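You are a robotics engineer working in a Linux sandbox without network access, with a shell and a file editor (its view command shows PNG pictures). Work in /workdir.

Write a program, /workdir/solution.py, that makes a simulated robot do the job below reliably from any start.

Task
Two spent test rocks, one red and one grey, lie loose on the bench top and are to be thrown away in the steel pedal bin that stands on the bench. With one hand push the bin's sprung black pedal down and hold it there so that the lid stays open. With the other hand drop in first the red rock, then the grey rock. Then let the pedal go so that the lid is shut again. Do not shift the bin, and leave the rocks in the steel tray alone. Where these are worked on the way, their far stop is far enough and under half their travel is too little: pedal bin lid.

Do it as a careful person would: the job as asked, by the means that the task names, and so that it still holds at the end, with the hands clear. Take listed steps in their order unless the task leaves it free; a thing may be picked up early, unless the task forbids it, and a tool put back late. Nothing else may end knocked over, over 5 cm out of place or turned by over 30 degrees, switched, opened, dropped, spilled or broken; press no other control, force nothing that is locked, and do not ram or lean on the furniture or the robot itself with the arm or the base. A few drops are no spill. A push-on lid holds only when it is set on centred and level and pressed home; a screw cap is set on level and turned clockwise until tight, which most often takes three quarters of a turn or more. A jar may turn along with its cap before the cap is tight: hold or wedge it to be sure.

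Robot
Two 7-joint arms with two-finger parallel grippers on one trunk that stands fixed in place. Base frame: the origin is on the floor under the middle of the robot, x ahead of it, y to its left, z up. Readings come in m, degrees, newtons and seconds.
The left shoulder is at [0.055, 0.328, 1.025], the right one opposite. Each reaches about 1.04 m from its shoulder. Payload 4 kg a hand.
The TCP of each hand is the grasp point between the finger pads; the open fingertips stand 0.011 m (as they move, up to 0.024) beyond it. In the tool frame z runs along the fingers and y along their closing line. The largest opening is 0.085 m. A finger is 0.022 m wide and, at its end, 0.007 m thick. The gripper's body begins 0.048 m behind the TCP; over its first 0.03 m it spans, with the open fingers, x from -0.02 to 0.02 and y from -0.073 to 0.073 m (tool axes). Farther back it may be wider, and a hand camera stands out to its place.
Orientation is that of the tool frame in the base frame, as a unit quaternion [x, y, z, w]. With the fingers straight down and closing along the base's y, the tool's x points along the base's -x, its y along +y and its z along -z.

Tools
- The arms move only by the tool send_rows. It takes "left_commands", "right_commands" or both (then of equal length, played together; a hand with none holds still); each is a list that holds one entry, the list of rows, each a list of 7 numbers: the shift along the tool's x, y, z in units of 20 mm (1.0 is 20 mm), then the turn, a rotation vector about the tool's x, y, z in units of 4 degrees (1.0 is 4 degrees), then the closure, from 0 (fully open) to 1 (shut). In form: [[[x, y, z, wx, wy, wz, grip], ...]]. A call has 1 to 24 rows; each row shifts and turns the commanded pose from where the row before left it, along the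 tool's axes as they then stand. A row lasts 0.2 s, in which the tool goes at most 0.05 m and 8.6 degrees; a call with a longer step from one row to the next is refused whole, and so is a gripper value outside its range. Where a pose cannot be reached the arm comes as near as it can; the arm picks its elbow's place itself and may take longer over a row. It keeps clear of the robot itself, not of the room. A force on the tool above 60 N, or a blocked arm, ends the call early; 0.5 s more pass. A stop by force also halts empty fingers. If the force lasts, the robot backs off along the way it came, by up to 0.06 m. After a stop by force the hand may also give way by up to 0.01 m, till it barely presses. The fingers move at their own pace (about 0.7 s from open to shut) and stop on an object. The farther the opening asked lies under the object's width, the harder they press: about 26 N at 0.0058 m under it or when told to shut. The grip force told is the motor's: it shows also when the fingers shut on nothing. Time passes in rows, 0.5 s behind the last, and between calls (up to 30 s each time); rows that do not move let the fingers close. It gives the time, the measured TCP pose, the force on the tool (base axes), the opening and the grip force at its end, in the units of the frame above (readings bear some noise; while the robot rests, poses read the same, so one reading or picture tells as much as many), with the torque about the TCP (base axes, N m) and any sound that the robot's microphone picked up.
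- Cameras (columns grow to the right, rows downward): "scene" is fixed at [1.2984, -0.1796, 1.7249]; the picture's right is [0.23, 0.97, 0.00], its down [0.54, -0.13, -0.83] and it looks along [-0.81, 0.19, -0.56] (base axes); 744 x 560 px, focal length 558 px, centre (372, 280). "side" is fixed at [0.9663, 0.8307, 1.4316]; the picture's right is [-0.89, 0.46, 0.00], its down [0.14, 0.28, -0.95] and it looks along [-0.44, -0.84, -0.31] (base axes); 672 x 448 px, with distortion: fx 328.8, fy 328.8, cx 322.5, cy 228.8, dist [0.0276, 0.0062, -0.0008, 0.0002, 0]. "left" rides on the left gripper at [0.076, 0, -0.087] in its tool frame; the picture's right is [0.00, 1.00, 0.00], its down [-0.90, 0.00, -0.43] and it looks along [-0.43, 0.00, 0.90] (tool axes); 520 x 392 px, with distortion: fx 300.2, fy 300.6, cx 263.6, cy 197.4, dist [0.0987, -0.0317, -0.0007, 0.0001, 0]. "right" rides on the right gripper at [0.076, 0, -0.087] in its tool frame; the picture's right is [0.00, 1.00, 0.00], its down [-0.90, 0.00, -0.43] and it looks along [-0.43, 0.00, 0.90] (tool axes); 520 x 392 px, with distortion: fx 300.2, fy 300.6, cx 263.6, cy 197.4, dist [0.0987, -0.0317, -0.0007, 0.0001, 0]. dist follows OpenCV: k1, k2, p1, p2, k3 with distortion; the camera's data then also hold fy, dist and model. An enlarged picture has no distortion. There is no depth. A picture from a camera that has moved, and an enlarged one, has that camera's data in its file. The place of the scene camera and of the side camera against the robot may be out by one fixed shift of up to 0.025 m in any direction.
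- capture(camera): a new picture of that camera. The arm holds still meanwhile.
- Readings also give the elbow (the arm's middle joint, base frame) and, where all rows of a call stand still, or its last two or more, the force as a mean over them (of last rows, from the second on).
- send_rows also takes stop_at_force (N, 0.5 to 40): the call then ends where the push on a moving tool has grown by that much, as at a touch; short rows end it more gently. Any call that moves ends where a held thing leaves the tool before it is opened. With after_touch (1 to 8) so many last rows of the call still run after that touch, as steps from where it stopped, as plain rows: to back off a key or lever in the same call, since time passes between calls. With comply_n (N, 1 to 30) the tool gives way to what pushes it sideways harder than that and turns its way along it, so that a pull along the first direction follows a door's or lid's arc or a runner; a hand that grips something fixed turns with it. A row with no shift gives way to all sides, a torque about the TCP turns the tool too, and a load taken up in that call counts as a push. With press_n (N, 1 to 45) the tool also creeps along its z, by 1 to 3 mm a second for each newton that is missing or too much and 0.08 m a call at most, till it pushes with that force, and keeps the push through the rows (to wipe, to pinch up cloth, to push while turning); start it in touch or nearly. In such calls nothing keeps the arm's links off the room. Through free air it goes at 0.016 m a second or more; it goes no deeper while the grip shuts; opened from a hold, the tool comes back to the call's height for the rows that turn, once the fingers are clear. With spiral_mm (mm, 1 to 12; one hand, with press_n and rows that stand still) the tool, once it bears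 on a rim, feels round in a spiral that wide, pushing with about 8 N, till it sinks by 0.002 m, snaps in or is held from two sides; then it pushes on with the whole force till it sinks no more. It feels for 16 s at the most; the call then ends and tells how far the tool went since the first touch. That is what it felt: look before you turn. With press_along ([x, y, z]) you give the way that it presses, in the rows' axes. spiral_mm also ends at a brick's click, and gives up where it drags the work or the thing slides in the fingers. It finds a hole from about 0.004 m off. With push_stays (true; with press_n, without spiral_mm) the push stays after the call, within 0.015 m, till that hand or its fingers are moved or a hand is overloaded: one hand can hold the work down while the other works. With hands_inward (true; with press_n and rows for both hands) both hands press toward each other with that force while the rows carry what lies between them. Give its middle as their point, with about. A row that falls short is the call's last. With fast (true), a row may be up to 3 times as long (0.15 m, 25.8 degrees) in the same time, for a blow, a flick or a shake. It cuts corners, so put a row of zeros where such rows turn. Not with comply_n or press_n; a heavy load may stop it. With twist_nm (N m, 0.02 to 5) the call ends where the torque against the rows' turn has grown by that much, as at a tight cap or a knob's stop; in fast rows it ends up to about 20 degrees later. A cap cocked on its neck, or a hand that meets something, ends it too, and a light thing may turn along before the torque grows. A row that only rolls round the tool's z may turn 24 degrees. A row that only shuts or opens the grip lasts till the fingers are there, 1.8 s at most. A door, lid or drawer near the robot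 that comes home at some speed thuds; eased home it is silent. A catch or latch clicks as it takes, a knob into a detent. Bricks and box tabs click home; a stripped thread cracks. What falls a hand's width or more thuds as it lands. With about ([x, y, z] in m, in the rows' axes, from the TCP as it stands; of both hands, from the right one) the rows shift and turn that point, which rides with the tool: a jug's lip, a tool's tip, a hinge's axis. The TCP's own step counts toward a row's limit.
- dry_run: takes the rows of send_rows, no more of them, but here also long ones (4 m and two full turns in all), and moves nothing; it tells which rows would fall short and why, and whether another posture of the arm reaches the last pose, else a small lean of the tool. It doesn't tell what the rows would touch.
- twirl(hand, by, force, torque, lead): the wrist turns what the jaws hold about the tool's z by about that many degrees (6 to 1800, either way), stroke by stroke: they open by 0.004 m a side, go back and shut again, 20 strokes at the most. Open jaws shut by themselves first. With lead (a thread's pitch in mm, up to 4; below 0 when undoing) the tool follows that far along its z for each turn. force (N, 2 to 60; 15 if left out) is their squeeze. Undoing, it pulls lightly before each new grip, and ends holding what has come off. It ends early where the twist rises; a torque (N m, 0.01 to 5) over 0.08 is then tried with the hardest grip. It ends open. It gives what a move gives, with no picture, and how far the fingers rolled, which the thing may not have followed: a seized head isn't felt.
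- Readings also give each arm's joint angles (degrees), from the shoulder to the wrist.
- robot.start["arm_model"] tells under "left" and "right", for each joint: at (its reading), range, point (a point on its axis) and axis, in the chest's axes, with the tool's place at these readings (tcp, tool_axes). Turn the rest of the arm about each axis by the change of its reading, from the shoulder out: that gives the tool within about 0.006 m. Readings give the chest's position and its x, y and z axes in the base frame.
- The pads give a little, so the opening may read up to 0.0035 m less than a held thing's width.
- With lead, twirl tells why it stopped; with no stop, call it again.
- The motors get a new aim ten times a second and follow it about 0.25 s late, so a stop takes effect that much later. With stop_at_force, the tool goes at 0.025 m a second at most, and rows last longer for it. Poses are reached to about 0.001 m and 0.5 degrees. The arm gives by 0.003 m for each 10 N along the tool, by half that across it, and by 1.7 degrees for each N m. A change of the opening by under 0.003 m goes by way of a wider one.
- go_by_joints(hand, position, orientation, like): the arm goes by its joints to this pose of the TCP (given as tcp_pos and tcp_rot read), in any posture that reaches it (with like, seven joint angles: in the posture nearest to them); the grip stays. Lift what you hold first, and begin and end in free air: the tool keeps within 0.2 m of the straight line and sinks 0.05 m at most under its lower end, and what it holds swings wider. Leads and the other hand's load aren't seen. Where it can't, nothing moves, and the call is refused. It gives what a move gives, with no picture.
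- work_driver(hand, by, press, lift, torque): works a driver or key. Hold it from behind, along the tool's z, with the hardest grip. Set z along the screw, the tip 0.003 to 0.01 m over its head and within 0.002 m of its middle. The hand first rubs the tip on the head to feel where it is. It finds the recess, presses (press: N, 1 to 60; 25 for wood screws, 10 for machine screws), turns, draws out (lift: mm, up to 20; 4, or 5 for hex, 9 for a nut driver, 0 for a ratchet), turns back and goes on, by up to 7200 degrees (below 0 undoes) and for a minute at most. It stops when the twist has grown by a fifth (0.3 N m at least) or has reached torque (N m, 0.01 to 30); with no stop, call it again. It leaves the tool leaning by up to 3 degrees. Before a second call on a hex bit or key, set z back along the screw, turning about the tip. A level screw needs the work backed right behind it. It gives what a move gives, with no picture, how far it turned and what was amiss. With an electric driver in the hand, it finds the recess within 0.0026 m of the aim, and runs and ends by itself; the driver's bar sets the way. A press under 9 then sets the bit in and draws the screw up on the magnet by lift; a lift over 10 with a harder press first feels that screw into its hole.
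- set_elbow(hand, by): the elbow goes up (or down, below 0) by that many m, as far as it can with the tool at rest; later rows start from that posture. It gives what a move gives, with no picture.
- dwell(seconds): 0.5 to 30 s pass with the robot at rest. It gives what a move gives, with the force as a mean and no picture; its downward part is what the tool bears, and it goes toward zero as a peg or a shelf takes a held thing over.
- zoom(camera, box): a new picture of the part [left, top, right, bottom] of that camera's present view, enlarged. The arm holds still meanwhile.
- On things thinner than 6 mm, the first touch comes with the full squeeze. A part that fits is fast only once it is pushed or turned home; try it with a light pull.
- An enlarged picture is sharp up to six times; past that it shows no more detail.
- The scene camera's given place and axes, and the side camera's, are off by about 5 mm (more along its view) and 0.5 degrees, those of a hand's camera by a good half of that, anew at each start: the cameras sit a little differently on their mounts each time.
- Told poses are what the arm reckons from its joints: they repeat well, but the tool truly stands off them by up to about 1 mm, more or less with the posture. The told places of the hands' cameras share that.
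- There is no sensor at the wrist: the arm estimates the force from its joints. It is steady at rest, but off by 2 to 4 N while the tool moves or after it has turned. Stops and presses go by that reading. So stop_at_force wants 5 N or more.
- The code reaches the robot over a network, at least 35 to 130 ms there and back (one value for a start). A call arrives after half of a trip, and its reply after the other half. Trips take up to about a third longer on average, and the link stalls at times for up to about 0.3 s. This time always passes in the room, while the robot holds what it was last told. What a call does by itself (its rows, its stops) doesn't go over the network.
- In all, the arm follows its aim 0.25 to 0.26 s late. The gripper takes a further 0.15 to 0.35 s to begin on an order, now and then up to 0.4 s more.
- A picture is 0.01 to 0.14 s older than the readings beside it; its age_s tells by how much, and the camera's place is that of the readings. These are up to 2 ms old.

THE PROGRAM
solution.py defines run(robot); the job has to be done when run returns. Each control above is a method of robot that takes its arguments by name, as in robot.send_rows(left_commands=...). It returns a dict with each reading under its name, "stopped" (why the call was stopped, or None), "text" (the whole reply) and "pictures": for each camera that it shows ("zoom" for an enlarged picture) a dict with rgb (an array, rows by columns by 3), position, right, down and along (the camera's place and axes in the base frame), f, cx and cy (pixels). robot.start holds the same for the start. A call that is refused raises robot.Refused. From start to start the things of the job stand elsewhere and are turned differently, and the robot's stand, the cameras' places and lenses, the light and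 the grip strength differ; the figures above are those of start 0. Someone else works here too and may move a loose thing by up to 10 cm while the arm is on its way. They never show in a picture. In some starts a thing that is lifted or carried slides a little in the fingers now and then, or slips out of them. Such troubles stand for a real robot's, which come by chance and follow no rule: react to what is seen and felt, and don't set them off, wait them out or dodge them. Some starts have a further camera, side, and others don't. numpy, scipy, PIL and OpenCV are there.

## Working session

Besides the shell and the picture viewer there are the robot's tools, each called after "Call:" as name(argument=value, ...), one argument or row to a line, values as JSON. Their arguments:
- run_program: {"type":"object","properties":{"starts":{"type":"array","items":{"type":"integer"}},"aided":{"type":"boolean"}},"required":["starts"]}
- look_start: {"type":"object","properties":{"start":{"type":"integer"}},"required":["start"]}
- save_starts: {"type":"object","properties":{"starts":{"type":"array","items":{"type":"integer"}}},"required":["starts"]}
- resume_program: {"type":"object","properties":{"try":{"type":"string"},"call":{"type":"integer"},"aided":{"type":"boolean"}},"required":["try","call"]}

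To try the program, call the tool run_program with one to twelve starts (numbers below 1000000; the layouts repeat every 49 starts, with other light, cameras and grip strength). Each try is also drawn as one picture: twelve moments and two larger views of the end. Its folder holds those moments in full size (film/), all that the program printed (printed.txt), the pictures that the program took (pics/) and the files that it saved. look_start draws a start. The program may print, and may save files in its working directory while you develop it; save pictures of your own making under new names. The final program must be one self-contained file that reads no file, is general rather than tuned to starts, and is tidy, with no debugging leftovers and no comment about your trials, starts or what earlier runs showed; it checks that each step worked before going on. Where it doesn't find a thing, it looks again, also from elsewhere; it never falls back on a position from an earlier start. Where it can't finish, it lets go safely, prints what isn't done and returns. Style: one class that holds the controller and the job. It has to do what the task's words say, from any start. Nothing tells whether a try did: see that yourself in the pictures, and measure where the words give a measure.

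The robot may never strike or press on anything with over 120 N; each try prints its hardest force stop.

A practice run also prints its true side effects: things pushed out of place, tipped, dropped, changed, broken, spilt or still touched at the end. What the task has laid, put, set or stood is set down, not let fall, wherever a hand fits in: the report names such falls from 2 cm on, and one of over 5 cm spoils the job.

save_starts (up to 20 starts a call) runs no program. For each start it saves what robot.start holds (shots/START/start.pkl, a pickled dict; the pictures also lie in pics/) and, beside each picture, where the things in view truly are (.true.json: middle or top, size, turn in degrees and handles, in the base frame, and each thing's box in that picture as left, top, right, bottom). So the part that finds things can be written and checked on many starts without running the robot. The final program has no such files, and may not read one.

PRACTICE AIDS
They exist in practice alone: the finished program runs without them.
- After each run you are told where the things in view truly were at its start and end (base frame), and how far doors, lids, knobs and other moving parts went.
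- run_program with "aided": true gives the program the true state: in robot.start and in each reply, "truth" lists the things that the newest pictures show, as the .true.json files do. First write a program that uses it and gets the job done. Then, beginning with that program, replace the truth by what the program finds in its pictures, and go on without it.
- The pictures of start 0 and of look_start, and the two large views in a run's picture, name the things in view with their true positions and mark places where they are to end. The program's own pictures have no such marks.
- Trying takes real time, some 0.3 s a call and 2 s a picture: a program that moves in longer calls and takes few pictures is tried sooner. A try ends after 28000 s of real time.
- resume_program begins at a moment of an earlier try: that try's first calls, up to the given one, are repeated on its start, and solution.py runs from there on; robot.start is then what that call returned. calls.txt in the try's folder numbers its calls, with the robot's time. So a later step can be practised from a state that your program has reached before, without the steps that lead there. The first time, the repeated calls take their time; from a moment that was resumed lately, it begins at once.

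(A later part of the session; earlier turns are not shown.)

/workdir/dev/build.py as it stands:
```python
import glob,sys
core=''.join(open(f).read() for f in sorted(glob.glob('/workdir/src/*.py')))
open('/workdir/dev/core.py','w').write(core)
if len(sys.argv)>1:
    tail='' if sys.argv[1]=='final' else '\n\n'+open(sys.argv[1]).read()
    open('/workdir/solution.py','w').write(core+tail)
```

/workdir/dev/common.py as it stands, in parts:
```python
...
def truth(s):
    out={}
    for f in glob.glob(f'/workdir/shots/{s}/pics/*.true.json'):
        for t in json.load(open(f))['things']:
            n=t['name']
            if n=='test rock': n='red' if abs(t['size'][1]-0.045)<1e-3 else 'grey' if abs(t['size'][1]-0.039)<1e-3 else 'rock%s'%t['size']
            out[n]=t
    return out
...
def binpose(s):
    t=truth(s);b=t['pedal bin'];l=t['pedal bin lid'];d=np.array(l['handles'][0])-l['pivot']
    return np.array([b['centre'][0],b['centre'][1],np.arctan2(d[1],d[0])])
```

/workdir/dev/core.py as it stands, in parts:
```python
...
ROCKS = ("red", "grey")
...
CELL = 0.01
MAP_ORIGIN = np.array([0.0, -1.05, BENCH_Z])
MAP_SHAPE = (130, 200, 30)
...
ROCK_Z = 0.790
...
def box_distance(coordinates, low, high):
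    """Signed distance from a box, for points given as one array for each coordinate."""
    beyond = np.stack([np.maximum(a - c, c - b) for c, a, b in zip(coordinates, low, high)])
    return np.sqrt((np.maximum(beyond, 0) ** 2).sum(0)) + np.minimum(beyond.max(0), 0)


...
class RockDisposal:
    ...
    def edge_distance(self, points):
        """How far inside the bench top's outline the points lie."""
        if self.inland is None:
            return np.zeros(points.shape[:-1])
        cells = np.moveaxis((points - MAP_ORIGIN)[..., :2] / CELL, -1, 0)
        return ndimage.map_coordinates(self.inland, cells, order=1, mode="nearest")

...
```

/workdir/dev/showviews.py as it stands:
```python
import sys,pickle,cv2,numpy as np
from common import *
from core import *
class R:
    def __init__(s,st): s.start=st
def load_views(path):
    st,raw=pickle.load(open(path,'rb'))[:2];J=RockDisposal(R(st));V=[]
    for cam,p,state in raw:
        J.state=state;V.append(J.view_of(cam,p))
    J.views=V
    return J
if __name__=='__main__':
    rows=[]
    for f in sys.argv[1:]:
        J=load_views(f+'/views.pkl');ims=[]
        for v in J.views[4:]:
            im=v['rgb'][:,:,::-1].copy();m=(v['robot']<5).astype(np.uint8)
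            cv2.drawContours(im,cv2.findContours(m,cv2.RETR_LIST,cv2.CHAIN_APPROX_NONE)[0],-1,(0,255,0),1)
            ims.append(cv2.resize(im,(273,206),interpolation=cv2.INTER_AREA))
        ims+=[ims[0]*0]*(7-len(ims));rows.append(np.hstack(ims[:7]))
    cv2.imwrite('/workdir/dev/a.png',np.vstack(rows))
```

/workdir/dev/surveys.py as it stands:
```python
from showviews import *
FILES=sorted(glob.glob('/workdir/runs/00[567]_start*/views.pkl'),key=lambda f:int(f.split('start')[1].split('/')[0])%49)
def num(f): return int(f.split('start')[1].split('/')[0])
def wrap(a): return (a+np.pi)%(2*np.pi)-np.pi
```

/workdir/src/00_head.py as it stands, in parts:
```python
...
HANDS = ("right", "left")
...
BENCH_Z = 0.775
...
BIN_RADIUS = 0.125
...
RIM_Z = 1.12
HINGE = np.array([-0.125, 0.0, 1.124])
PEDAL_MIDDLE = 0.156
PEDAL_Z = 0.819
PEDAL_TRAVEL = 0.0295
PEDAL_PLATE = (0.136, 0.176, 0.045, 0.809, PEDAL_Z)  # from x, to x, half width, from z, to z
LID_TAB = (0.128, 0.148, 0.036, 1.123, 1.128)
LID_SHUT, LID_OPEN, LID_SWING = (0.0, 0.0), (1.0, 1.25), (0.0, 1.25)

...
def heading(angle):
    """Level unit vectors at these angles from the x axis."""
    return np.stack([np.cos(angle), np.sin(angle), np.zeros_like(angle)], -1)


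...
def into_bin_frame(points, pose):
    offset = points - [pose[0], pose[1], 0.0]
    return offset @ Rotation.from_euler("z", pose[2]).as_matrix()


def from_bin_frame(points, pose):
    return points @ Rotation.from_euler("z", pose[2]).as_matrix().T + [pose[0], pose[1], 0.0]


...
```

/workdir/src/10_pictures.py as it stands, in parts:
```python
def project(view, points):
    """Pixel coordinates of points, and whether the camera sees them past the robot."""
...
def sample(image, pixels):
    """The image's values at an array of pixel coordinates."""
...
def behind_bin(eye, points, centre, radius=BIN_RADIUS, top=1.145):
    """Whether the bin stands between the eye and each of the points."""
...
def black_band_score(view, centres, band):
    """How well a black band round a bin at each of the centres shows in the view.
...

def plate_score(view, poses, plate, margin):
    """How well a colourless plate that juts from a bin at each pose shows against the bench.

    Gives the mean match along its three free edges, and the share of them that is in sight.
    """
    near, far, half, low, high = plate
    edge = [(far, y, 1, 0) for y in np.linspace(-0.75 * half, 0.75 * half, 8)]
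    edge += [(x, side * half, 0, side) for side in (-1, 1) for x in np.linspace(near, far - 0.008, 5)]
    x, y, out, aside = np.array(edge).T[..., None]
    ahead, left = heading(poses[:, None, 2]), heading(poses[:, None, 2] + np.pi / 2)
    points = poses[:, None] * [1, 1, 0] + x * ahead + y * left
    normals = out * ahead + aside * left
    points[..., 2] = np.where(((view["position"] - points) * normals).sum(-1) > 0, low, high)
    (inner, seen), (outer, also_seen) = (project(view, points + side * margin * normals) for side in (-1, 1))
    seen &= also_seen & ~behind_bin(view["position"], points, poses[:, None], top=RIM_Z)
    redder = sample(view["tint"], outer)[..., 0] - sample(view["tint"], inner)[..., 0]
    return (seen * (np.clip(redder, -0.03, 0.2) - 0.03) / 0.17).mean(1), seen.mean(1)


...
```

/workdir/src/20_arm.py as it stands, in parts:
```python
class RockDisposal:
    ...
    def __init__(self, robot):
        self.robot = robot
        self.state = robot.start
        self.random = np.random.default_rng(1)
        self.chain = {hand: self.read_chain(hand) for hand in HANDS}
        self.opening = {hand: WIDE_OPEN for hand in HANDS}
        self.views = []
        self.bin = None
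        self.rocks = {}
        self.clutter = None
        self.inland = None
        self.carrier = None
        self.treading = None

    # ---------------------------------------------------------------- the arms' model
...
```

```bash
cd /workdir && python3 - <<'E'
p='src/10_pictures.py';s=open(p).read()
s=s[:s.index('def plate_score')]
s+='''def pedal_score(view, poses, margin):
    """How well the colourless pedal of a bin at each pose shows against the red-brown bench.

    Gives the mean match along its three free edges, and the share of them that is in sight.
    """
    edge = [(PEDAL_END, y, 1, 0) for y in np.linspace(-0.034, 0.034, 8)]
    edge += [(x, side * PEDAL_HALF_WIDTH, 0, side) for side in (-1, 1) for x in np.linspace(0.136, 0.168, 5)]
    x, y, out, aside = np.array(edge).T[..., None]
    ahead, left = heading(poses[:, None, 2]), heading(poses[:, None, 2] + np.pi / 2)
    points = poses[:, None] * [1, 1, 0] + x * ahead + y * left
    normals = out * ahead + aside * left
    points[..., 2] = PEDAL_Z - 0.01 * (((view["position"] - points) * normals).sum(-1) > 0)
    (inner, seen), (outer, also_seen) = (project(view, points + side * margin * normals) for side in (-1, 1))
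    seen &= also_seen & ~behind_bin(view["position"], points, poses[:, None], top=RIM_Z)
    redder = sample(view["tint"], outer)[..., 0] - sample(view["tint"], inner)[..., 0]
    return (seen * (np.clip(redder, -0.03, 0.2) - 0.03) / 0.17).mean(1), seen.mean(1)


def bin_score(view, poses, margin):
    """How well the edges of the foot, the rim and the pedal fit a bin at each pose."""
    edges = (((BIN_RADIUS, BENCH_Z + margin), (BIN_RADIUS + margin, BENCH_Z)),
             ((BIN_RADIUS, 0.8 - margin), (0.122, 0.8 + 1.5 * margin)),
             ((BIN_RADIUS, 1.108 + margin), (0.122, 1.108 - 1.5 * margin)))
    return (sum(black_band_score(view, poses[:, :2], edge) for edge in edges)
            + 3 * pedal_score(view, poses, margin)[0])
'''
open(p,'w').write(s)
p='src/00_head.py';s=open(p).read()
s=s.replace('''PEDAL_PLATE = (0.136, 0.176, 0.045, 0.809, PEDAL_Z)  # from x, to x, half width, from z, to z
LID_TAB = (0.128, 0.148, 0.036, 1.123, 1.128)
''','').replace('PEDAL_MIDDLE = 0.156\n','PEDAL_MIDDLE = 0.156\nPEDAL_END = 0.176\nPEDAL_HALF_WIDTH = 0.045\n')
open(p,'w').write(s)
p='src/50_see.py';s=open(p).read()
s+='''
    def fit_bin(self, pose):
        """Refine the bin's pose on the edges in the hand cameras' views; near views count most."""
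        views = [view for view in self.views if view["camera"] in HANDS]
        pedal = from_bin_frame(np.array([PEDAL_MIDDLE, 0.0, PEDAL_Z]), pose)
        for margin in (0.009, 0.006, 0.004, 0.003):
            poses = pose + margin * self.random.normal(size=(300, 3)) * [0.8, 0.8, 6.0]
            score = sum(bin_score(view, poses, margin) / np.sum((view["position"] - pedal) ** 2)
                        for view in views)
            pose = poses[np.argsort(score)[-12:]].mean(0)
        return pose
'''
open(p,'w').write(s)
E
python3 dev/build.py && cd dev && cat > face.py <<'E'
from surveys import *
import time
for f in FILES:
    J=load_views(f);s=num(f)%49;b=binpose(s);V=[v for v in J.views if v['camera'] in HANDS]
    A=np.radians(np.arange(0,360,2.));out=[]
    c=b[:2]+np.random.default_rng(s).normal(size=2)*.005
    P=np.c_[np.tile(c,(len(A),1)),A]
    S=sum(pedal_score(v,P,.009)[0] for v in V);t=time.time()
    p=J.fit_bin(P[S.argmax()]);t=time.time()-t
    ped=lambda q:from_bin_frame(np.array([.156,0,0]),q)
    e=into_bin_frame(ped(p),b)-[.156,0,0]
    sc=[pedal_score(v,p[None],.006) for v in V]
    print(s,'centre err',((p-b)[:2]*1000).round(1),'yaw',np.degrees(wrap(p[2]-b[2])).round(1),'pedal err',(e[:2]*1000).round(1),round(t,1),' '.join('%.2f/%.2f'%(a[0],c[0]) for a,c in sc if c[0]>.3))
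E
export OMP_NUM_THREADS=1 OPENBLAS_NUM_THREADS=1; time python3 face.py
```

```text
0 centre err [ 1.6 -0.5] yaw 0.7 pedal err [-1.4  2.7] 0.4 0.85/0.89 1.00/1.00 0.96/1.00 1.00/1.00 0.41/0.56
1 centre err [2.5 0.1] yaw -1.5 pedal err [-1.9 -2.4] 0.4 1.00/1.00 1.00/1.00 0.90/1.00 1.00/1.00
2 centre err [ 1.4 -0.2] yaw 0.2 pedal err [ 0.1 -0.8] 0.5 0.34/0.50 0.26/0.39 0.70/1.00 0.91/1.00 0.56/0.78 0.96/1.00
3 centre err [0.6 2.7] yaw -1.3 pedal err [-2.7 -3. ] 0.4 0.22/0.33 0.74/0.89 0.95/1.00 0.78/0.89
4 centre err [ 2.1 -1.7] yaw -0.3 pedal err [-2.5  0.4] 0.4 0.94/1.00 0.99/1.00
5 centre err [ 1.6 -3.6] yaw 0.9 pedal err [-4.   1.8] 0.4 0.58/0.72 0.49/1.00 0.78/0.83 0.82/1.00 0.49/1.00 0.93/1.00
6 centre err [-2.6  1.6] yaw -0.8 pedal err [-1.6 -4.7] 0.4 0.04/1.00 0.15/1.00 0.62/1.00
7 centre err [4.6 0.9] yaw 0.4 pedal err [-4.5 -0.3] 0.5 0.68/0.72 0.89/1.00 0.99/1.00 0.99/1.00 0.74/0.94 0.99/1.00 0.39/0.44 0.69/1.00
8 centre err [2.4 0.8] yaw 0.7 pedal err [-2.3  0.8] 0.5 0.83/0.83 1.00/1.00 0.52/0.61 0.78/1.00 0.99/1.00 0.53/0.61
9 centre err [1.  1.2] yaw 0.3 pedal err [-0.8 -0.6] 0.5 0.96/1.00 0.95/1.00 0.80/0.89 0.88/1.00 0.31/1.00
10 centre err [ 4.8 -1.9] yaw -0.3 pedal err [-4.2  2.3] 0.4 1.00/1.00 1.00/1.00 0.76/0.78 0.98/1.00
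11 centre err [4.1 0.8] yaw -0.8 pedal err [-0.8  1.9] 0.4 0.70/1.00 0.70/1.00 0.91/1.00
12 centre err [-1.9  0.9] yaw 1.6 pedal err [1.  6.1] 0.5 0.27/0.61 -0.07/1.00 0.11/0.72 0.93/1.00 0.23/1.00 0.87/1.00
13 centre err [-0.1  0.5] yaw -0.5 pedal err [-0.5 -1.5] 0.5 0.80/1.00 0.84/1.00 0.97/1.00 0.98/1.00
14 centre err [0.7 4.2] yaw 0.6 pedal err [-4.2  0.5] 0.5 0.52/0.56 0.92/1.00 0.33/0.72 0.54/0.56 0.97/1.00
16 centre err [-1.  2.] yaw -0.4 pedal err [-2.  -2.1] 0.5 0.56/1.00 0.57/1.00 0.96/1.00 0.47/0.56
19 centre err [ 3.1 -2.9] yaw -0.3 pedal err [ 4.2 -0.7] 0.4 0.54/1.00 0.23/0.39
21 centre err [1.5 4.6] yaw -0.6 pedal err [-4.6 -0.1] 0.5 0.74/1.00 0.77/1.00 0.81/1.00 0.79/1.00
23 centre err [4.6 2.4] yaw -1.4 pedal err [-2.5  0.8] 0.5 0.88/1.00 0.79/1.00 0.94/1.00
24 centre err [0.8 1.8] yaw -0.1 pedal err [-0.9 -2.1] 0.5 0.97/1.00 0.97/1.00 0.98/1.00 0.08/0.56
25 centre err [-1.3 -0.6] yaw -0.6 pedal err [-1.2 -2.4] 0.5 0.32/0.50 0.61/0.67 0.47/0.94
26 centre err [-0.8 -3.2] yaw 0.5 pedal err [-3.2  0.4] 0.5 0.66/1.00 0.92/1.00 0.61/1.00 0.92/1.00
29 centre err [ 3.1 -0.6] yaw 1.2 pedal err [3.1 3.1] 0.5 -0.05/0.33 0.23/0.50 0.26/0.61 0.08/0.94
30 centre err [-0.2  0.4] yaw -0.4 pedal err [ 0.  -0.7] 0.5 0.11/0.89 0.90/1.00 0.22/0.33
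34 centre err [ 3.1 -0.5] yaw -0.0 pedal err [ 2.4 -2.1] 0.5 0.39/0.94 0.23/1.00 0.02/0.50 0.10/0.44
35 centre err [1.6 1. ] yaw -1.1 pedal err [ 1.7 -2.2] 0.4 -0.04/0.33 0.56/1.00 0.75/1.00
37 centre err [ 1.7 -4.9] yaw 0.7 pedal err [-4.5 -0.8] 0.4 0.19/1.00 0.39/0.39 0.85/1.00 0.45/0.72 0.37/0.39
real	0m19.293s
user	0m18.675s
sys	0m0.543s
```

```bash
cd /workdir/dev && export OMP_NUM_THREADS=1 OPENBLAS_NUM_THREADS=1; cat > pedv.py <<'E'
from surveys import *
rows=[]
for n in (78,61,55,83,74,68):
    f=[f for f in FILES if num(f)==n][0];J=load_views(f);b=binpose(n%49);ims=[]
    for v in J.views:
        if v['camera'] not in HANDS: continue
        a,c=pedal_score(v,b[None],.006)
        if c[0]<.45: continue
        px,_=project(v,from_bin_frame(np.array([[.152,0,.819]]),b));M=np.array([[3,0,120-3*px[0,0]],[0,3,90-3*px[0,1]]])
        im=cv2.warpAffine(v['rgb'][:,:,::-1],M,(240,180));im=(255*(im/255.)**.7).astype(np.uint8)
        cv2.putText(im,'%d %.2f'%(n,a[0]),(3,14),0,.5,(0,255,0));ims.append(im)
    ims+=[ims[0]*0]*6;rows.append(np.hstack(ims[:5]))
cv2.imwrite('a.png',np.vstack(rows))
E
python3 pedv.py
```

```text
(no output)
```

View /workdir/dev/a.png

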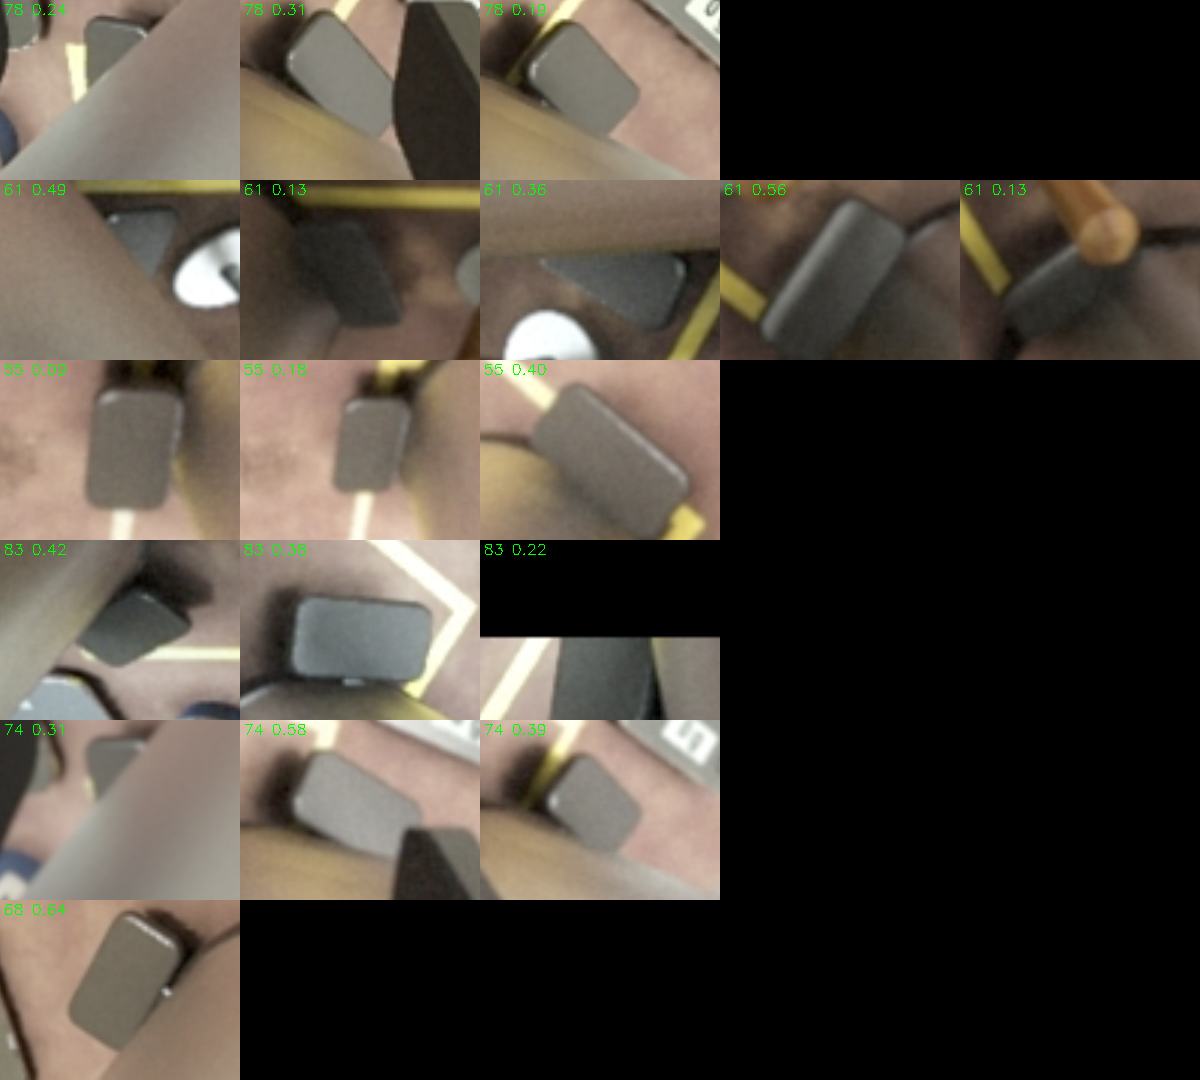

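```bash
cd /workdir && python3 - <<'E'
p='src/10_pictures.py';s=open(p).read()
s=s.replace('''    redder = sample(view["tint"], outer)[..., 0] - sample(view["tint"], inner)[..., 0]
    return (seen * (np.clip(redder, -0.03, 0.2) - 0.03) / 0.17).mean(1), seen.mean(1)''','''    redder, brighter = (sample(image, outer) - sample(image, inner)
                        for image in (view["tint"][..., 0], view["light"]))
    contrast = redder + np.minimum(0.25 * np.abs(brighter), 0.13)
    return (seen * (np.clip(contrast, 0, 0.22) - 0.06) / 0.16).mean(1), seen.mean(1)''')
open(p,'w').write(s)
E
python3 dev/build.py && cd dev && sed -i "s/print(s,'centre err'/near=np.abs(wrap(A-b[2]))<.45;print(s,'%.1f %.1f'%(S[near].max(),S[~near].max()),'centre err'/" face.py && export OMP_NUM_THREADS=1 OPENBLAS_NUM_THREADS=1; time python3 face.py
```

```text
0 4.4 0.8 centre err [ 1.5 -0.3] yaw 0.6 pedal err [-1.4  2.2] 0.5 0.89/0.89 1.00/1.00 1.00/1.00 1.00/1.00 0.55/0.56
1 4.0 0.9 centre err [2.4 0.2] yaw -1.1 pedal err [-1.8 -1.5] 0.5 1.00/1.00 1.00/1.00 1.00/1.00 1.00/1.00
2 4.8 0.8 centre err [ 1.7 -0.6] yaw 0.4 pedal err [-0.3 -0.7] 0.4 0.40/0.50 0.30/0.39 0.92/1.00 0.99/1.00 0.68/0.78 0.99/1.00
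3 0.8 1.2 centre err [0.7 0.4] yaw 175.3 pedal err [-311.9   13.5] 0.4 0.07/0.44 0.13/0.83 -0.01/0.94 0.12/0.83 -0.08/1.00 0.12/1.00 -0.31/1.00
4 2.2 0.7 centre err [ 1.8 -1.8] yaw -0.3 pedal err [-2.2  0.6] 0.5 1.00/1.00 1.00/1.00
5 5.2 -0.1 centre err [ 1.7 -3.6] yaw 1.0 pedal err [-3.9  2. ] 0.4 0.69/0.72 0.63/1.00 0.83/0.83 0.91/1.00 0.54/1.00 0.98/1.00
6 2.8 0.8 centre err [-2.6  1.9] yaw -0.8 pedal err [-1.9 -4.7] 0.4 0.30/1.00 0.51/1.00 0.83/1.00
7 6.9 0.8 centre err [4.3 1.3] yaw 0.3 pedal err [-4.2 -0.8] 0.5 0.72/0.72 1.00/1.00 1.00/1.00 1.00/1.00 0.93/0.94 1.00/1.00 0.43/0.44 0.94/1.00
8 3.9 0.9 centre err [2.7 0.8] yaw 0.7 pedal err [-2.7  1. ] 0.5 0.83/0.83 1.00/1.00 0.61/0.61 0.98/1.00 1.00/1.00 0.61/0.61
9 4.5 0.8 centre err [1.3 1.1] yaw 0.4 pedal err [-1.2 -0.1] 0.5 1.00/1.00 0.98/1.00 0.89/0.89 1.00/1.00 0.57/1.00
10 3.0 0.6 centre err [ 4.9 -2.1] yaw -0.3 pedal err [-4.2  2.4] 0.5 1.00/1.00 1.00/1.00 0.78/0.78 1.00/1.00
11 3.1 0.6 centre err [4.1 0.8] yaw -1.0 pedal err [-0.8  1.5] 0.5 0.98/1.00 0.96/1.00 1.00/1.00
12 3.4 1.4 centre err [-2.   0.8] yaw 1.3 pedal err [1.  5.4] 0.5 0.45/0.56 0.18/1.00 0.31/0.72 0.99/1.00 0.39/1.00 1.00/1.00
13 1.6 1.5 centre err [0.1 0.2] yaw -0.5 pedal err [-0.2 -1.4] 0.5 0.96/1.00 0.97/1.00 1.00/1.00 1.00/1.00
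14 3.8 0.8 centre err [0.7 4.3] yaw 0.9 pedal err [-4.3  1.3] 0.5 0.56/0.56 0.99/1.00 0.31/0.72 0.56/0.56 1.00/1.00
16 3.3 0.2 centre err [-0.9  2.4] yaw -0.6 pedal err [-2.4 -2.6] 0.5 0.87/1.00 0.88/1.00 1.00/1.00 0.52/0.56
19 1.8 0.5 centre err [ 2.2 -1.9] yaw -0.9 pedal err [ 2.9 -2.3] 0.5 0.99/1.00 0.25/0.39
21 3.8 1.0 centre err [1.8 3.6] yaw -0.7 pedal err [-3.6 -0.1] 0.5 0.92/1.00 0.95/1.00 0.93/1.00 0.95/1.00
23 3.0 0.3 centre err [4.4 2.6] yaw -0.9 pedal err [-2.6  1.8] 0.5 0.99/1.00 0.98/1.00 0.95/1.00
24 3.6 1.1 centre err [1.5 1.4] yaw -0.3 pedal err [-1.6 -2.2] 0.5 0.99/1.00 1.00/1.00 0.98/1.00 0.29/0.56
25 2.0 0.6 centre err [-1.2 -0.6] yaw -0.6 pedal err [-1.1 -2.3] 0.5 0.41/0.50 0.65/0.67 0.73/0.94
26 2.1 0.5 centre err [-0.9 -3.3] yaw 0.3 pedal err [-3.2 -0.3] 0.5 0.92/1.00 0.98/1.00 0.75/1.00 1.00/1.00
29 1.9 0.4 centre err [-0.4  1.2] yaw 1.2 pedal err [-0.6  4.5] 0.5 0.12/0.33 0.36/0.50 0.57/0.61 0.56/0.94
30 1.5 0.9 centre err [0.6 0.4] yaw -0.7 pedal err [ 0.7 -1.9] 0.5 0.18/0.83 1.00/1.00 0.44/0.44
34 2.5 1.2 centre err [ 3.1 -0.5] yaw -0.2 pedal err [ 2.5 -2.5] 0.5 0.78/0.94 0.50/1.00 0.13/0.50 0.22/0.44
35 1.9 0.7 centre err [1.8 0.7] yaw -0.8 pedal err [ 1.8 -1.8] 0.5 -0.00/0.39 0.70/1.00 0.83/1.00
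37 3.2 1.1 centre err [ 1.9 -4.5] yaw 0.5 pedal err [-4.  -1.3] 0.5 0.58/1.00 0.39/0.39 0.88/1.00 0.52/0.72 0.37/0.39
real	0m20.223s
user	0m19.544s
sys	0m0.486s
```

```bash
cd /workdir && cat >> src/10_pictures.py <<'E'


def bench_tint(views, centre):
    """The tint of the bench top round the bin, as one camera's views show it."""
    ring = np.vstack([radius * heading(np.linspace(0, 2 * np.pi, 150)) for radius in (0.16, 0.2, 0.24, 0.28)])
    points = ring + [centre[0], centre[1], BENCH_Z]
    tints = []
    for view in views:
        pixels, seen = project(view, points)
        tints.append(sample(view["tint"], pixels)[seen & ~behind_bin(view["position"], points, centre, 0.135)])
    tints = np.vstack(tints)
    return np.median(tints[tints[:, 0] > np.percentile(tints[:, 0], 30)], 0)


def bare_bench(view, tint):
    """For each pixel, whether it shows the smooth bench top or the yellow tape on it."""
    redder, yellower = np.moveaxis(cv2.GaussianBlur(view["tint"], (0, 0), 1.0) - tint, -1, 0)
    tape = (yellower > 0.22) & (redder < -0.02)
    grain = view["light"] - cv2.medianBlur(view["light"], 5)
    rough = cv2.GaussianBlur(np.abs(grain), (0, 0), 3)
    top = (redder > -0.12) & (redder < 0.1) & (yellower > -0.16) & (yellower < 0.2)
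    view["rough"] = rough
    return (top | tape).astype(np.float32)
E
python3 dev/build.py && cd dev && cat > maskv.py <<'E'
from surveys import *
rows=[]
for a in sys.argv[1:]:
    n,k=map(int,a.split(':'));f=[f for f in FILES if num(f)==n][0];J=load_views(f);b=binpose(n%49);v=J.views[k]
    t=bench_tint([w for w in J.views if w['camera']==v['camera']],b);m=bare_bench(v,t)
    im=(255*(v['rgb'][:,:,::-1]/255.)**.7).astype(np.uint8);o=im.copy();o[m>.5,1]=255
    r=cv2.applyColorMap(np.clip(v['rough']*6000,0,255).astype(np.uint8),cv2.COLORMAP_JET)
    rows.append(np.hstack([im,o,r]))
cv2.imwrite('a.png',np.vstack(rows))
E
export OMP_NUM_THREADS=1 OPENBLAS_NUM_THREADS=1; python3 maskv.py 63:9 70:8 83:8 78:10
```

```text
(no output)
```

View /workdir/dev/a.png

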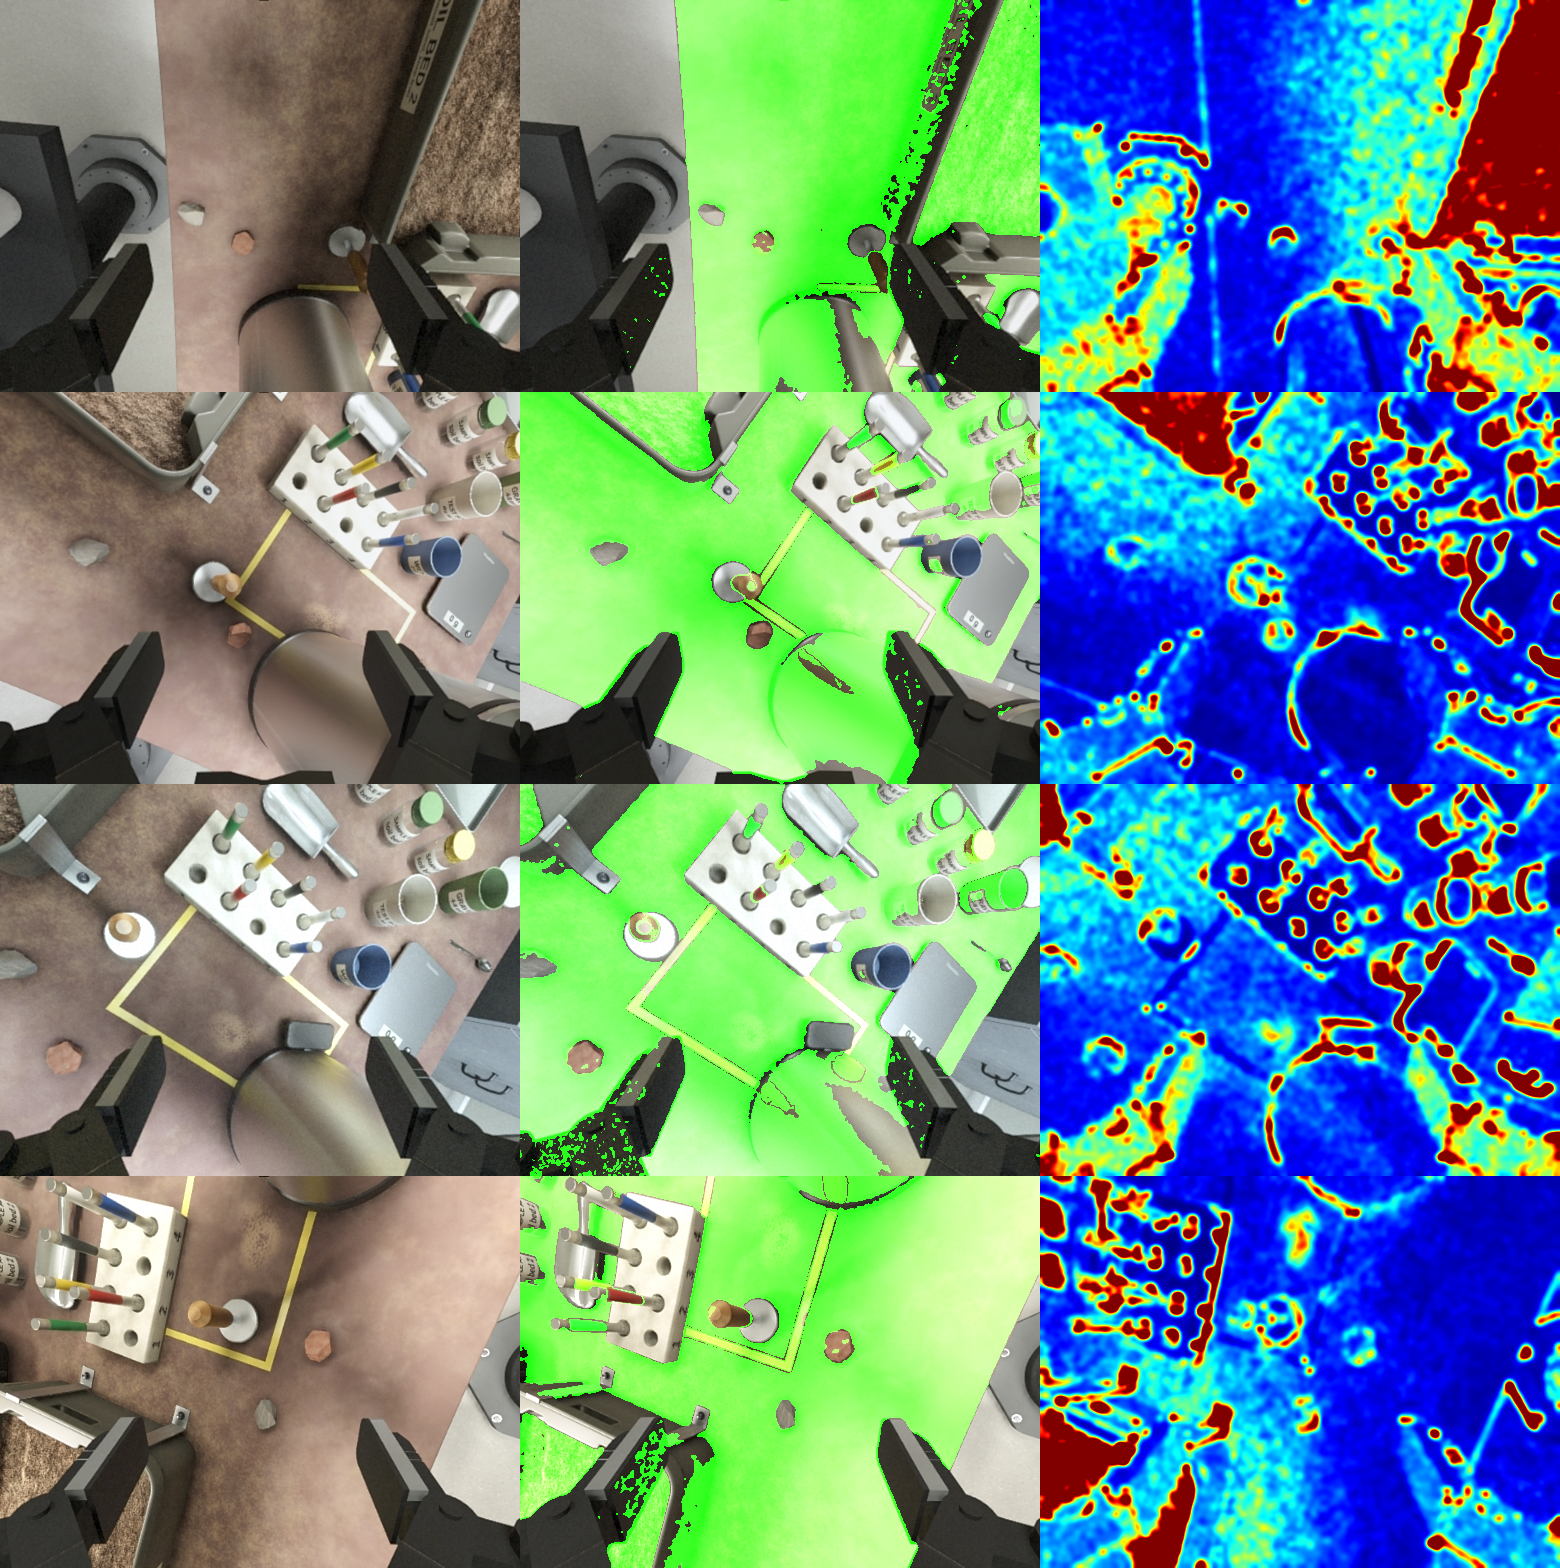

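```bash
cd /workdir && python3 - <<'E'
p='src/10_pictures.py';s=open(p).read()
s=s[:s.index('def bare_bench')]
s+='''def label_pixels(view, tint):
    """Mark in the view what looks like the smooth bench top or its yellow tape, and what is grey."""
    view["off_tint"] = view["tint"] - tint
    redder, yellower = np.moveaxis(cv2.GaussianBlur(view["off_tint"], (0, 0), 1.0), -1, 0)
    grain = cv2.GaussianBlur(np.abs(view["light"] - cv2.medianBlur(view["light"], 5)), (0, 0), 3)
    lit = cv2.blur(view["light"], (5, 5)) > 4.0
    rough = lit & (grain > max(0.012, 3.5 * np.percentile(grain[lit], 35)))
    rough = cv2.morphologyEx(rough.astype(np.uint8), cv2.MORPH_OPEN, np.ones((13, 13))) > 0
    top = (redder > -0.12) & (redder < 0.1) & (yellower > -0.16) & (yellower < 0.2)
    tape = (yellower > 0.15) & (redder < -0.02) & (redder > -0.22)
    view["bench"] = cv2.medianBlur(((top | tape) & ~rough).astype(np.float32), 5)
    view["grey"] = (redder < -0.12).astype(np.float32)


def level_grid(low, high, step, height):
    axes = [np.arange(a, b - step / 2, step) for a, b in zip(low, high)]
    return np.stack(np.meshgrid(*axes, [height], indexing="ij"), -1)[:, :, 0]


def ring_mean(image, inner, outer):
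    """The image's mean over a ring about each pixel; the radii are in pixels."""
    reach = int(outer)
    radius = np.hypot(*np.mgrid[-reach:reach + 1, -reach:reach + 1])
    kernel = ((radius >= inner) & (radius <= outer)).astype(np.float32)
    return cv2.filter2D(image.astype(np.float32), -1, kernel / kernel.sum(), borderType=cv2.BORDER_CONSTANT)


def rock_likeness(view, pixels, valid, step):
    """How much each pixel of a level grid differs from the bench around it as each rock does."""
    off_tint = sample(view["off_tint"], pixels)
    plain = (sample(view["bench"], pixels) * valid * (off_tint[..., 1] < 0.15)).astype(np.float32)
    weight = cv2.GaussianBlur(plain, (0, 0), 0.025 / step)[..., None] + 0.02
    around = cv2.GaussianBlur(off_tint * plain[..., None], (0, 0), 0.025 / step) / weight
    redder, yellower = np.moveaxis(off_tint - around, -1, 0)
    return {"red": np.clip((redder - 0.03) / 0.08, 0, 1) * np.clip((0.28 - yellower) / 0.08, 0, 1),
            "grey": np.clip((-redder - 0.06) / 0.08, 0, 1) * np.clip((0.12 - yellower) / 0.08, 0, 1)}
'''
open(p,'w').write(s)
p='src/50_see.py';s=open(p).read()
s=s.replace('''        views = [view for view in self.views if view["camera"] in HANDS]
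        pedal =''','''        pedal =''').replace('''                        for view in views)
            pose =''','''                        for view in self.views)
            pose =''')
s+='''
    def in_sight(self, view, points):
        """Pixels of the points, and whether the line of sight passes clear of the bin and its pedal."""
        pixels, seen = project(view, points)
        eye = view["position"]
        drop = np.minimum(points[..., 2:] - eye[2], -1e-3)
        seen &= ~behind_bin(eye, eye + (points - eye) * (BENCH_Z - eye[2]) / drop, self.bin, 0.132, 1.16)
        x, y, _ = np.moveaxis(into_bin_frame(eye + (points - eye) * (PEDAL_Z - eye[2]) / drop, self.bin), -1, 0)
        return pixels, seen & (box_distance((x, y), (0, -PEDAL_HALF_WIDTH), (PEDAL_END, PEDAL_HALF_WIDTH)) > 0.008)

    def outline_bench(self):
        """Find the bench top's outline, and the floor beyond it."""
        for hand in HANDS:
            views = [view for view in self.views if view["camera"] == hand]
            self.tint[hand] = bench_tint(views, self.bin)
            for view in views:
                label_pixels(view, self.tint[hand])
        grid = level_grid(MAP_ORIGIN[:2], MAP_ORIGIN[:2] + CELL * np.array(MAP_SHAPE[:2]), CELL, BENCH_Z)
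        bench, grey, count = np.zeros((3,) + MAP_SHAPE[:2])
        for view in self.views:
            pixels, seen = self.in_sight(view, grid)
            bench += seen * sample(view["bench"], pixels)
            grey += seen * sample(view["grey"], pixels)
            count += seen
        top = ndimage.binary_opening(bench > 0.6 * count + 0.2, np.ones((3, 3)))
        labels, _ = ndimage.label(top)
        sizes = np.bincount(labels[top])
        cells = np.argwhere(top & (sizes[labels] > 0.2 * sizes.max()))
        inside = cv2.fillConvexPoly(np.zeros(top.shape, np.uint8), cv2.convexHull(cells[:, ::-1].astype(np.int32)), 1)
        self.inland = CELL * (ndimage.distance_transform_edt(inside) - ndimage.distance_transform_edt(1 - inside))
        self.floor = (inside == 0) & ndimage.binary_closing(top | (grey > 0.5 * count), np.ones((5, 5)))

    def rock_scores(self, views, grid, step):
        """For each rock, how well it would explain what the views show round each point of the grid."""
        scores, count = {name: 0 for name in ROCKS}, 0
        for view in views:
            pixels, valid = self.in_sight(view, grid)
            eye = view["position"]
            valid &= self.edge_distance(eye + (grid - eye) * (BENCH_Z - eye[2]) / (ROCK_Z - eye[2])) > 0
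            weight = ring_mean(valid, 0, 0.015 / step) > 0.85
            bench = sample(view["bench"], pixels)
            ring = 0.034 / step, 0.05 / step
            for name, likeness in rock_likeness(view, pixels, valid, step).items():
                core = ring_mean(likeness * valid, 0, 0.015 / step)
                alone = ring_mean(bench * (1 - likeness) * valid, *ring) / (ring_mean(valid, *ring) + 0.03)
                scores[name] = scores[name] + weight * core * alone ** 2
            count = count + weight
        return {name: score / (count + 0.3) for name, score in scores.items()}, count
'''
open(p,'w').write(s)
p='src/20_arm.py';s=open(p).read()
s=s.replace('''        self.inland = None
''','''        self.inland = None
        self.floor = None
        self.tint = {}
''',1)
open(p,'w').write(s)
E
python3 dev/build.py && cd dev && cat > rockt.py <<'E'
from surveys import *
import time
ims=[]
for f in FILES:
    J=load_views(f);s=num(f)%49;J.bin=binpose(s);J.views=[v for v in J.views if v['camera'] in HANDS];T=truth(s)
    t=time.time();J.outline_bench();g=level_grid((.15,-.9),(1.05,.9),.004,ROCK_Z)
    S,cnt=J.rock_scores(J.views,g,.004);t=time.time()-t;o=[]
    for n in ROCKS:
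        d=np.linalg.norm(g-T[n]['centre'],axis=-1);sc=S[n];k=np.unravel_index(np.where(d<.04,sc,0).argmax(),sc.shape);k2=np.unravel_index(np.where(d>=.04,sc,0).argmax(),sc.shape)
        o.append('%s %.2f n%d err %2.0f | false %.2f n%d at %s'%(n,sc[k],cnt[k],d[k]*1000,sc[k2],cnt[k2],g[k2][:2].round(2)))
    print(s,round(t,1),'  '.join(o))
E
export OMP_NUM_THREADS=1 OPENBLAS_NUM_THREADS=1; time python3 rockt.py
```

```text
0 0.5 red 0.40 n3 err 12 | false 0.16 n1 at [ 0.55 -0.15]  grey 0.71 n4 err  2 | false 0.38 n3 at [1.02 0.27]
1 0.4 red 0.47 n5 err 16 | false 0.10 n1 at [ 0.48 -0.29]  grey 0.82 n4 err  1 | false 0.50 n6 at [0.68 0.04]
2 0.5 red 0.44 n5 err 14 | false 0.07 n1 at [0.68 0.76]  grey 0.76 n4 err  2 | false 0.43 n5 at [0.62 0.19]
3 0.5 red 0.36 n5 err  7 | false 0.22 n3 at [ 0.62 -0.48]  grey 0.87 n7 err  2 | false 0.41 n6 at [ 0.73 -0.06]
4 0.5 red 0.43 n6 err 10 | false 0.22 n2 at [0.82 0.21]  grey 0.86 n5 err  5 | false 0.50 n3 at [ 0.49 -0.88]
5 0.5 red 0.61 n5 err 11 | false 0.20 n1 at [0.8  0.88]  grey 0.82 n4 err  1 | false 0.46 n7 at [0.77 0.22]
6 0.5 red 0.36 n7 err 17 | false 0.13 n2 at [0.41 0.23]  grey 0.79 n4 err  4 | false 0.44 n3 at [ 0.87 -0.18]
7 0.5 red 0.71 n5 err 10 | false 0.10 n3 at [ 0.53 -0.  ]  grey 0.60 n6 err  3 | false 0.42 n6 at [0.73 0.27]
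8 0.5 red 0.50 n4 err  9 | false 0.14 n2 at [ 0.53 -0.14]  grey 0.83 n3 err  2 | false 0.37 n5 at [0.71 0.24]
9 0.5 red 0.75 n7 err  4 | false 0.15 n1 at [ 0.49 -0.16]  grey 0.75 n3 err  4 | false 0.39 n4 at [0.65 0.13]
10 0.5 red 0.29 n3 err 11 | false 0.25 n1 at [ 0.52 -0.25]  grey 0.83 n3 err  6 | false 0.42 n5 at [0.59 0.11]
11 0.5 red 0.64 n7 err  3 | false 0.22 n3 at [ 0.67 -0.43]  grey 0.85 n6 err  5 | false 0.36 n6 at [0.79 0.01]
12 0.5 red 0.56 n6 err 12 | false 0.04 n2 at [0.67 0.6 ]  grey 0.83 n4 err  5 | false 0.50 n5 at [0.75 0.42]
13 0.4 red 0.51 n2 err 18 | false 0.09 n3 at [ 0.57 -0.35]  grey 0.83 n4 err  5 | false 0.44 n4 at [ 0.69 -0.  ]
14 0.5 red 0.87 n6 err  4 | false 0.09 n1 at [ 0.52 -0.05]  grey 0.80 n6 err  2 | false 0.40 n5 at [0.68 0.32]
16 0.4 red 0.75 n7 err  6 | false 0.22 n1 at [ 0.55 -0.4 ]  grey 0.87 n5 err  4 | false 0.44 n6 at [0.8  0.14]
19 0.5 red 0.41 n3 err 20 | false 0.16 n1 at [ 0.82 -0.33]  grey 0.74 n4 err  5 | false 0.41 n1 at [0.78 0.86]
21 0.5 red 0.80 n4 err  5 | false 0.18 n3 at [ 0.57 -0.24]  grey 0.63 n5 err  2 | false 0.44 n5 at [0.67 0.19]
23 0.5 red 0.37 n7 err 13 | false 0.23 n2 at [ 0.6  -0.29]  grey 0.59 n5 err  8 | false 0.41 n7 at [0.78 0.18]
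24 0.5 red 0.25 n1 err 32 | false 0.18 n3 at [ 0.44 -0.22]  grey 0.89 n6 err  1 | false 0.47 n6 at [0.67 0.04]
25 0.5 red 0.61 n6 err  7 | false 0.11 n1 at [0.75 0.84]  grey 0.84 n3 err  2 | false 0.44 n5 at [0.58 0.12]
26 0.5 red 0.60 n5 err 11 | false 0.29 n2 at [0.87 0.38]  grey 0.57 n6 err  2 | false 0.64 n1 at [ 0.88 -0.76]
29 0.5 red 0.69 n4 err  5 | false 0.10 n2 at [ 0.41 -0.27]  grey 0.76 n5 err  2 | false 0.34 n3 at [ 0.93 -0.4 ]
30 0.5 red 0.46 n4 err 14 | false 0.10 n2 at [ 0.41 -0.32]  grey 0.85 n4 err  3 | false 0.35 n5 at [0.67 0.2 ]
34 0.5 red 0.78 n6 err  2 | false 0.12 n1 at [0.71 0.88]  grey 0.84 n4 err  2 | false 0.44 n1 at [0.35 0.02]
35 0.5 red 0.63 n8 err 12 | false 0.16 n1 at [0.46 0.49]  grey 0.82 n4 err  5 | false 0.38 n5 at [0.79 0.1 ]
37 0.5 red 0.39 n6 err  7 | false 0.15 n1 at [0.46 0.5 ]  grey 0.54 n5 err  1 | false 0.43 n6 at [0.69 0.13]
real	0m20.339s
user	0m19.983s
sys	0m0.640s
```

```bash
cd /workdir/dev && export OMP_NUM_THREADS=1 OPENBLAS_NUM_THREADS=1; cat > redv.py <<'E'
from surveys import *
rows=[]
for n,name in ((59,'red'),(73,'red'),(55,'red'),(72,'red'),(86,'red'),(68,'red'),(86,'grey'),(75,'grey')):
    f=[f for f in FILES if num(f)==n][0];J=load_views(f);J.bin=binpose(n%49);J.views=[v for v in J.views if v['camera'] in HANDS];J.outline_bench();c=np.array(truth(n%49)[name]['centre']);ims=[]
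    g=level_grid(c[:2]-.06,c[:2]+.06,.001,ROCK_Z)
    for v in J.views:
        px,ok=J.in_sight(v,g)
        if ok[50:70,50:70].mean()<.8: continue
        im=sample(v['rgb'][:,:,::-1].copy(),px);t=sample(v['off_tint'],px)
        ims.append(np.hstack([im,cv2.applyColorMap(np.clip(128+t[...,0]*450,0,255).astype(np.uint8),cv2.COLORMAP_JET)*ok[...,None].astype(np.uint8)]))
    ims+=[ims[0]*0]*7;rows.append(np.hstack(ims[:7]))
cv2.imwrite('a.png',np.vstack(rows))
E
python3 redv.py
```

```text
(no output)
```

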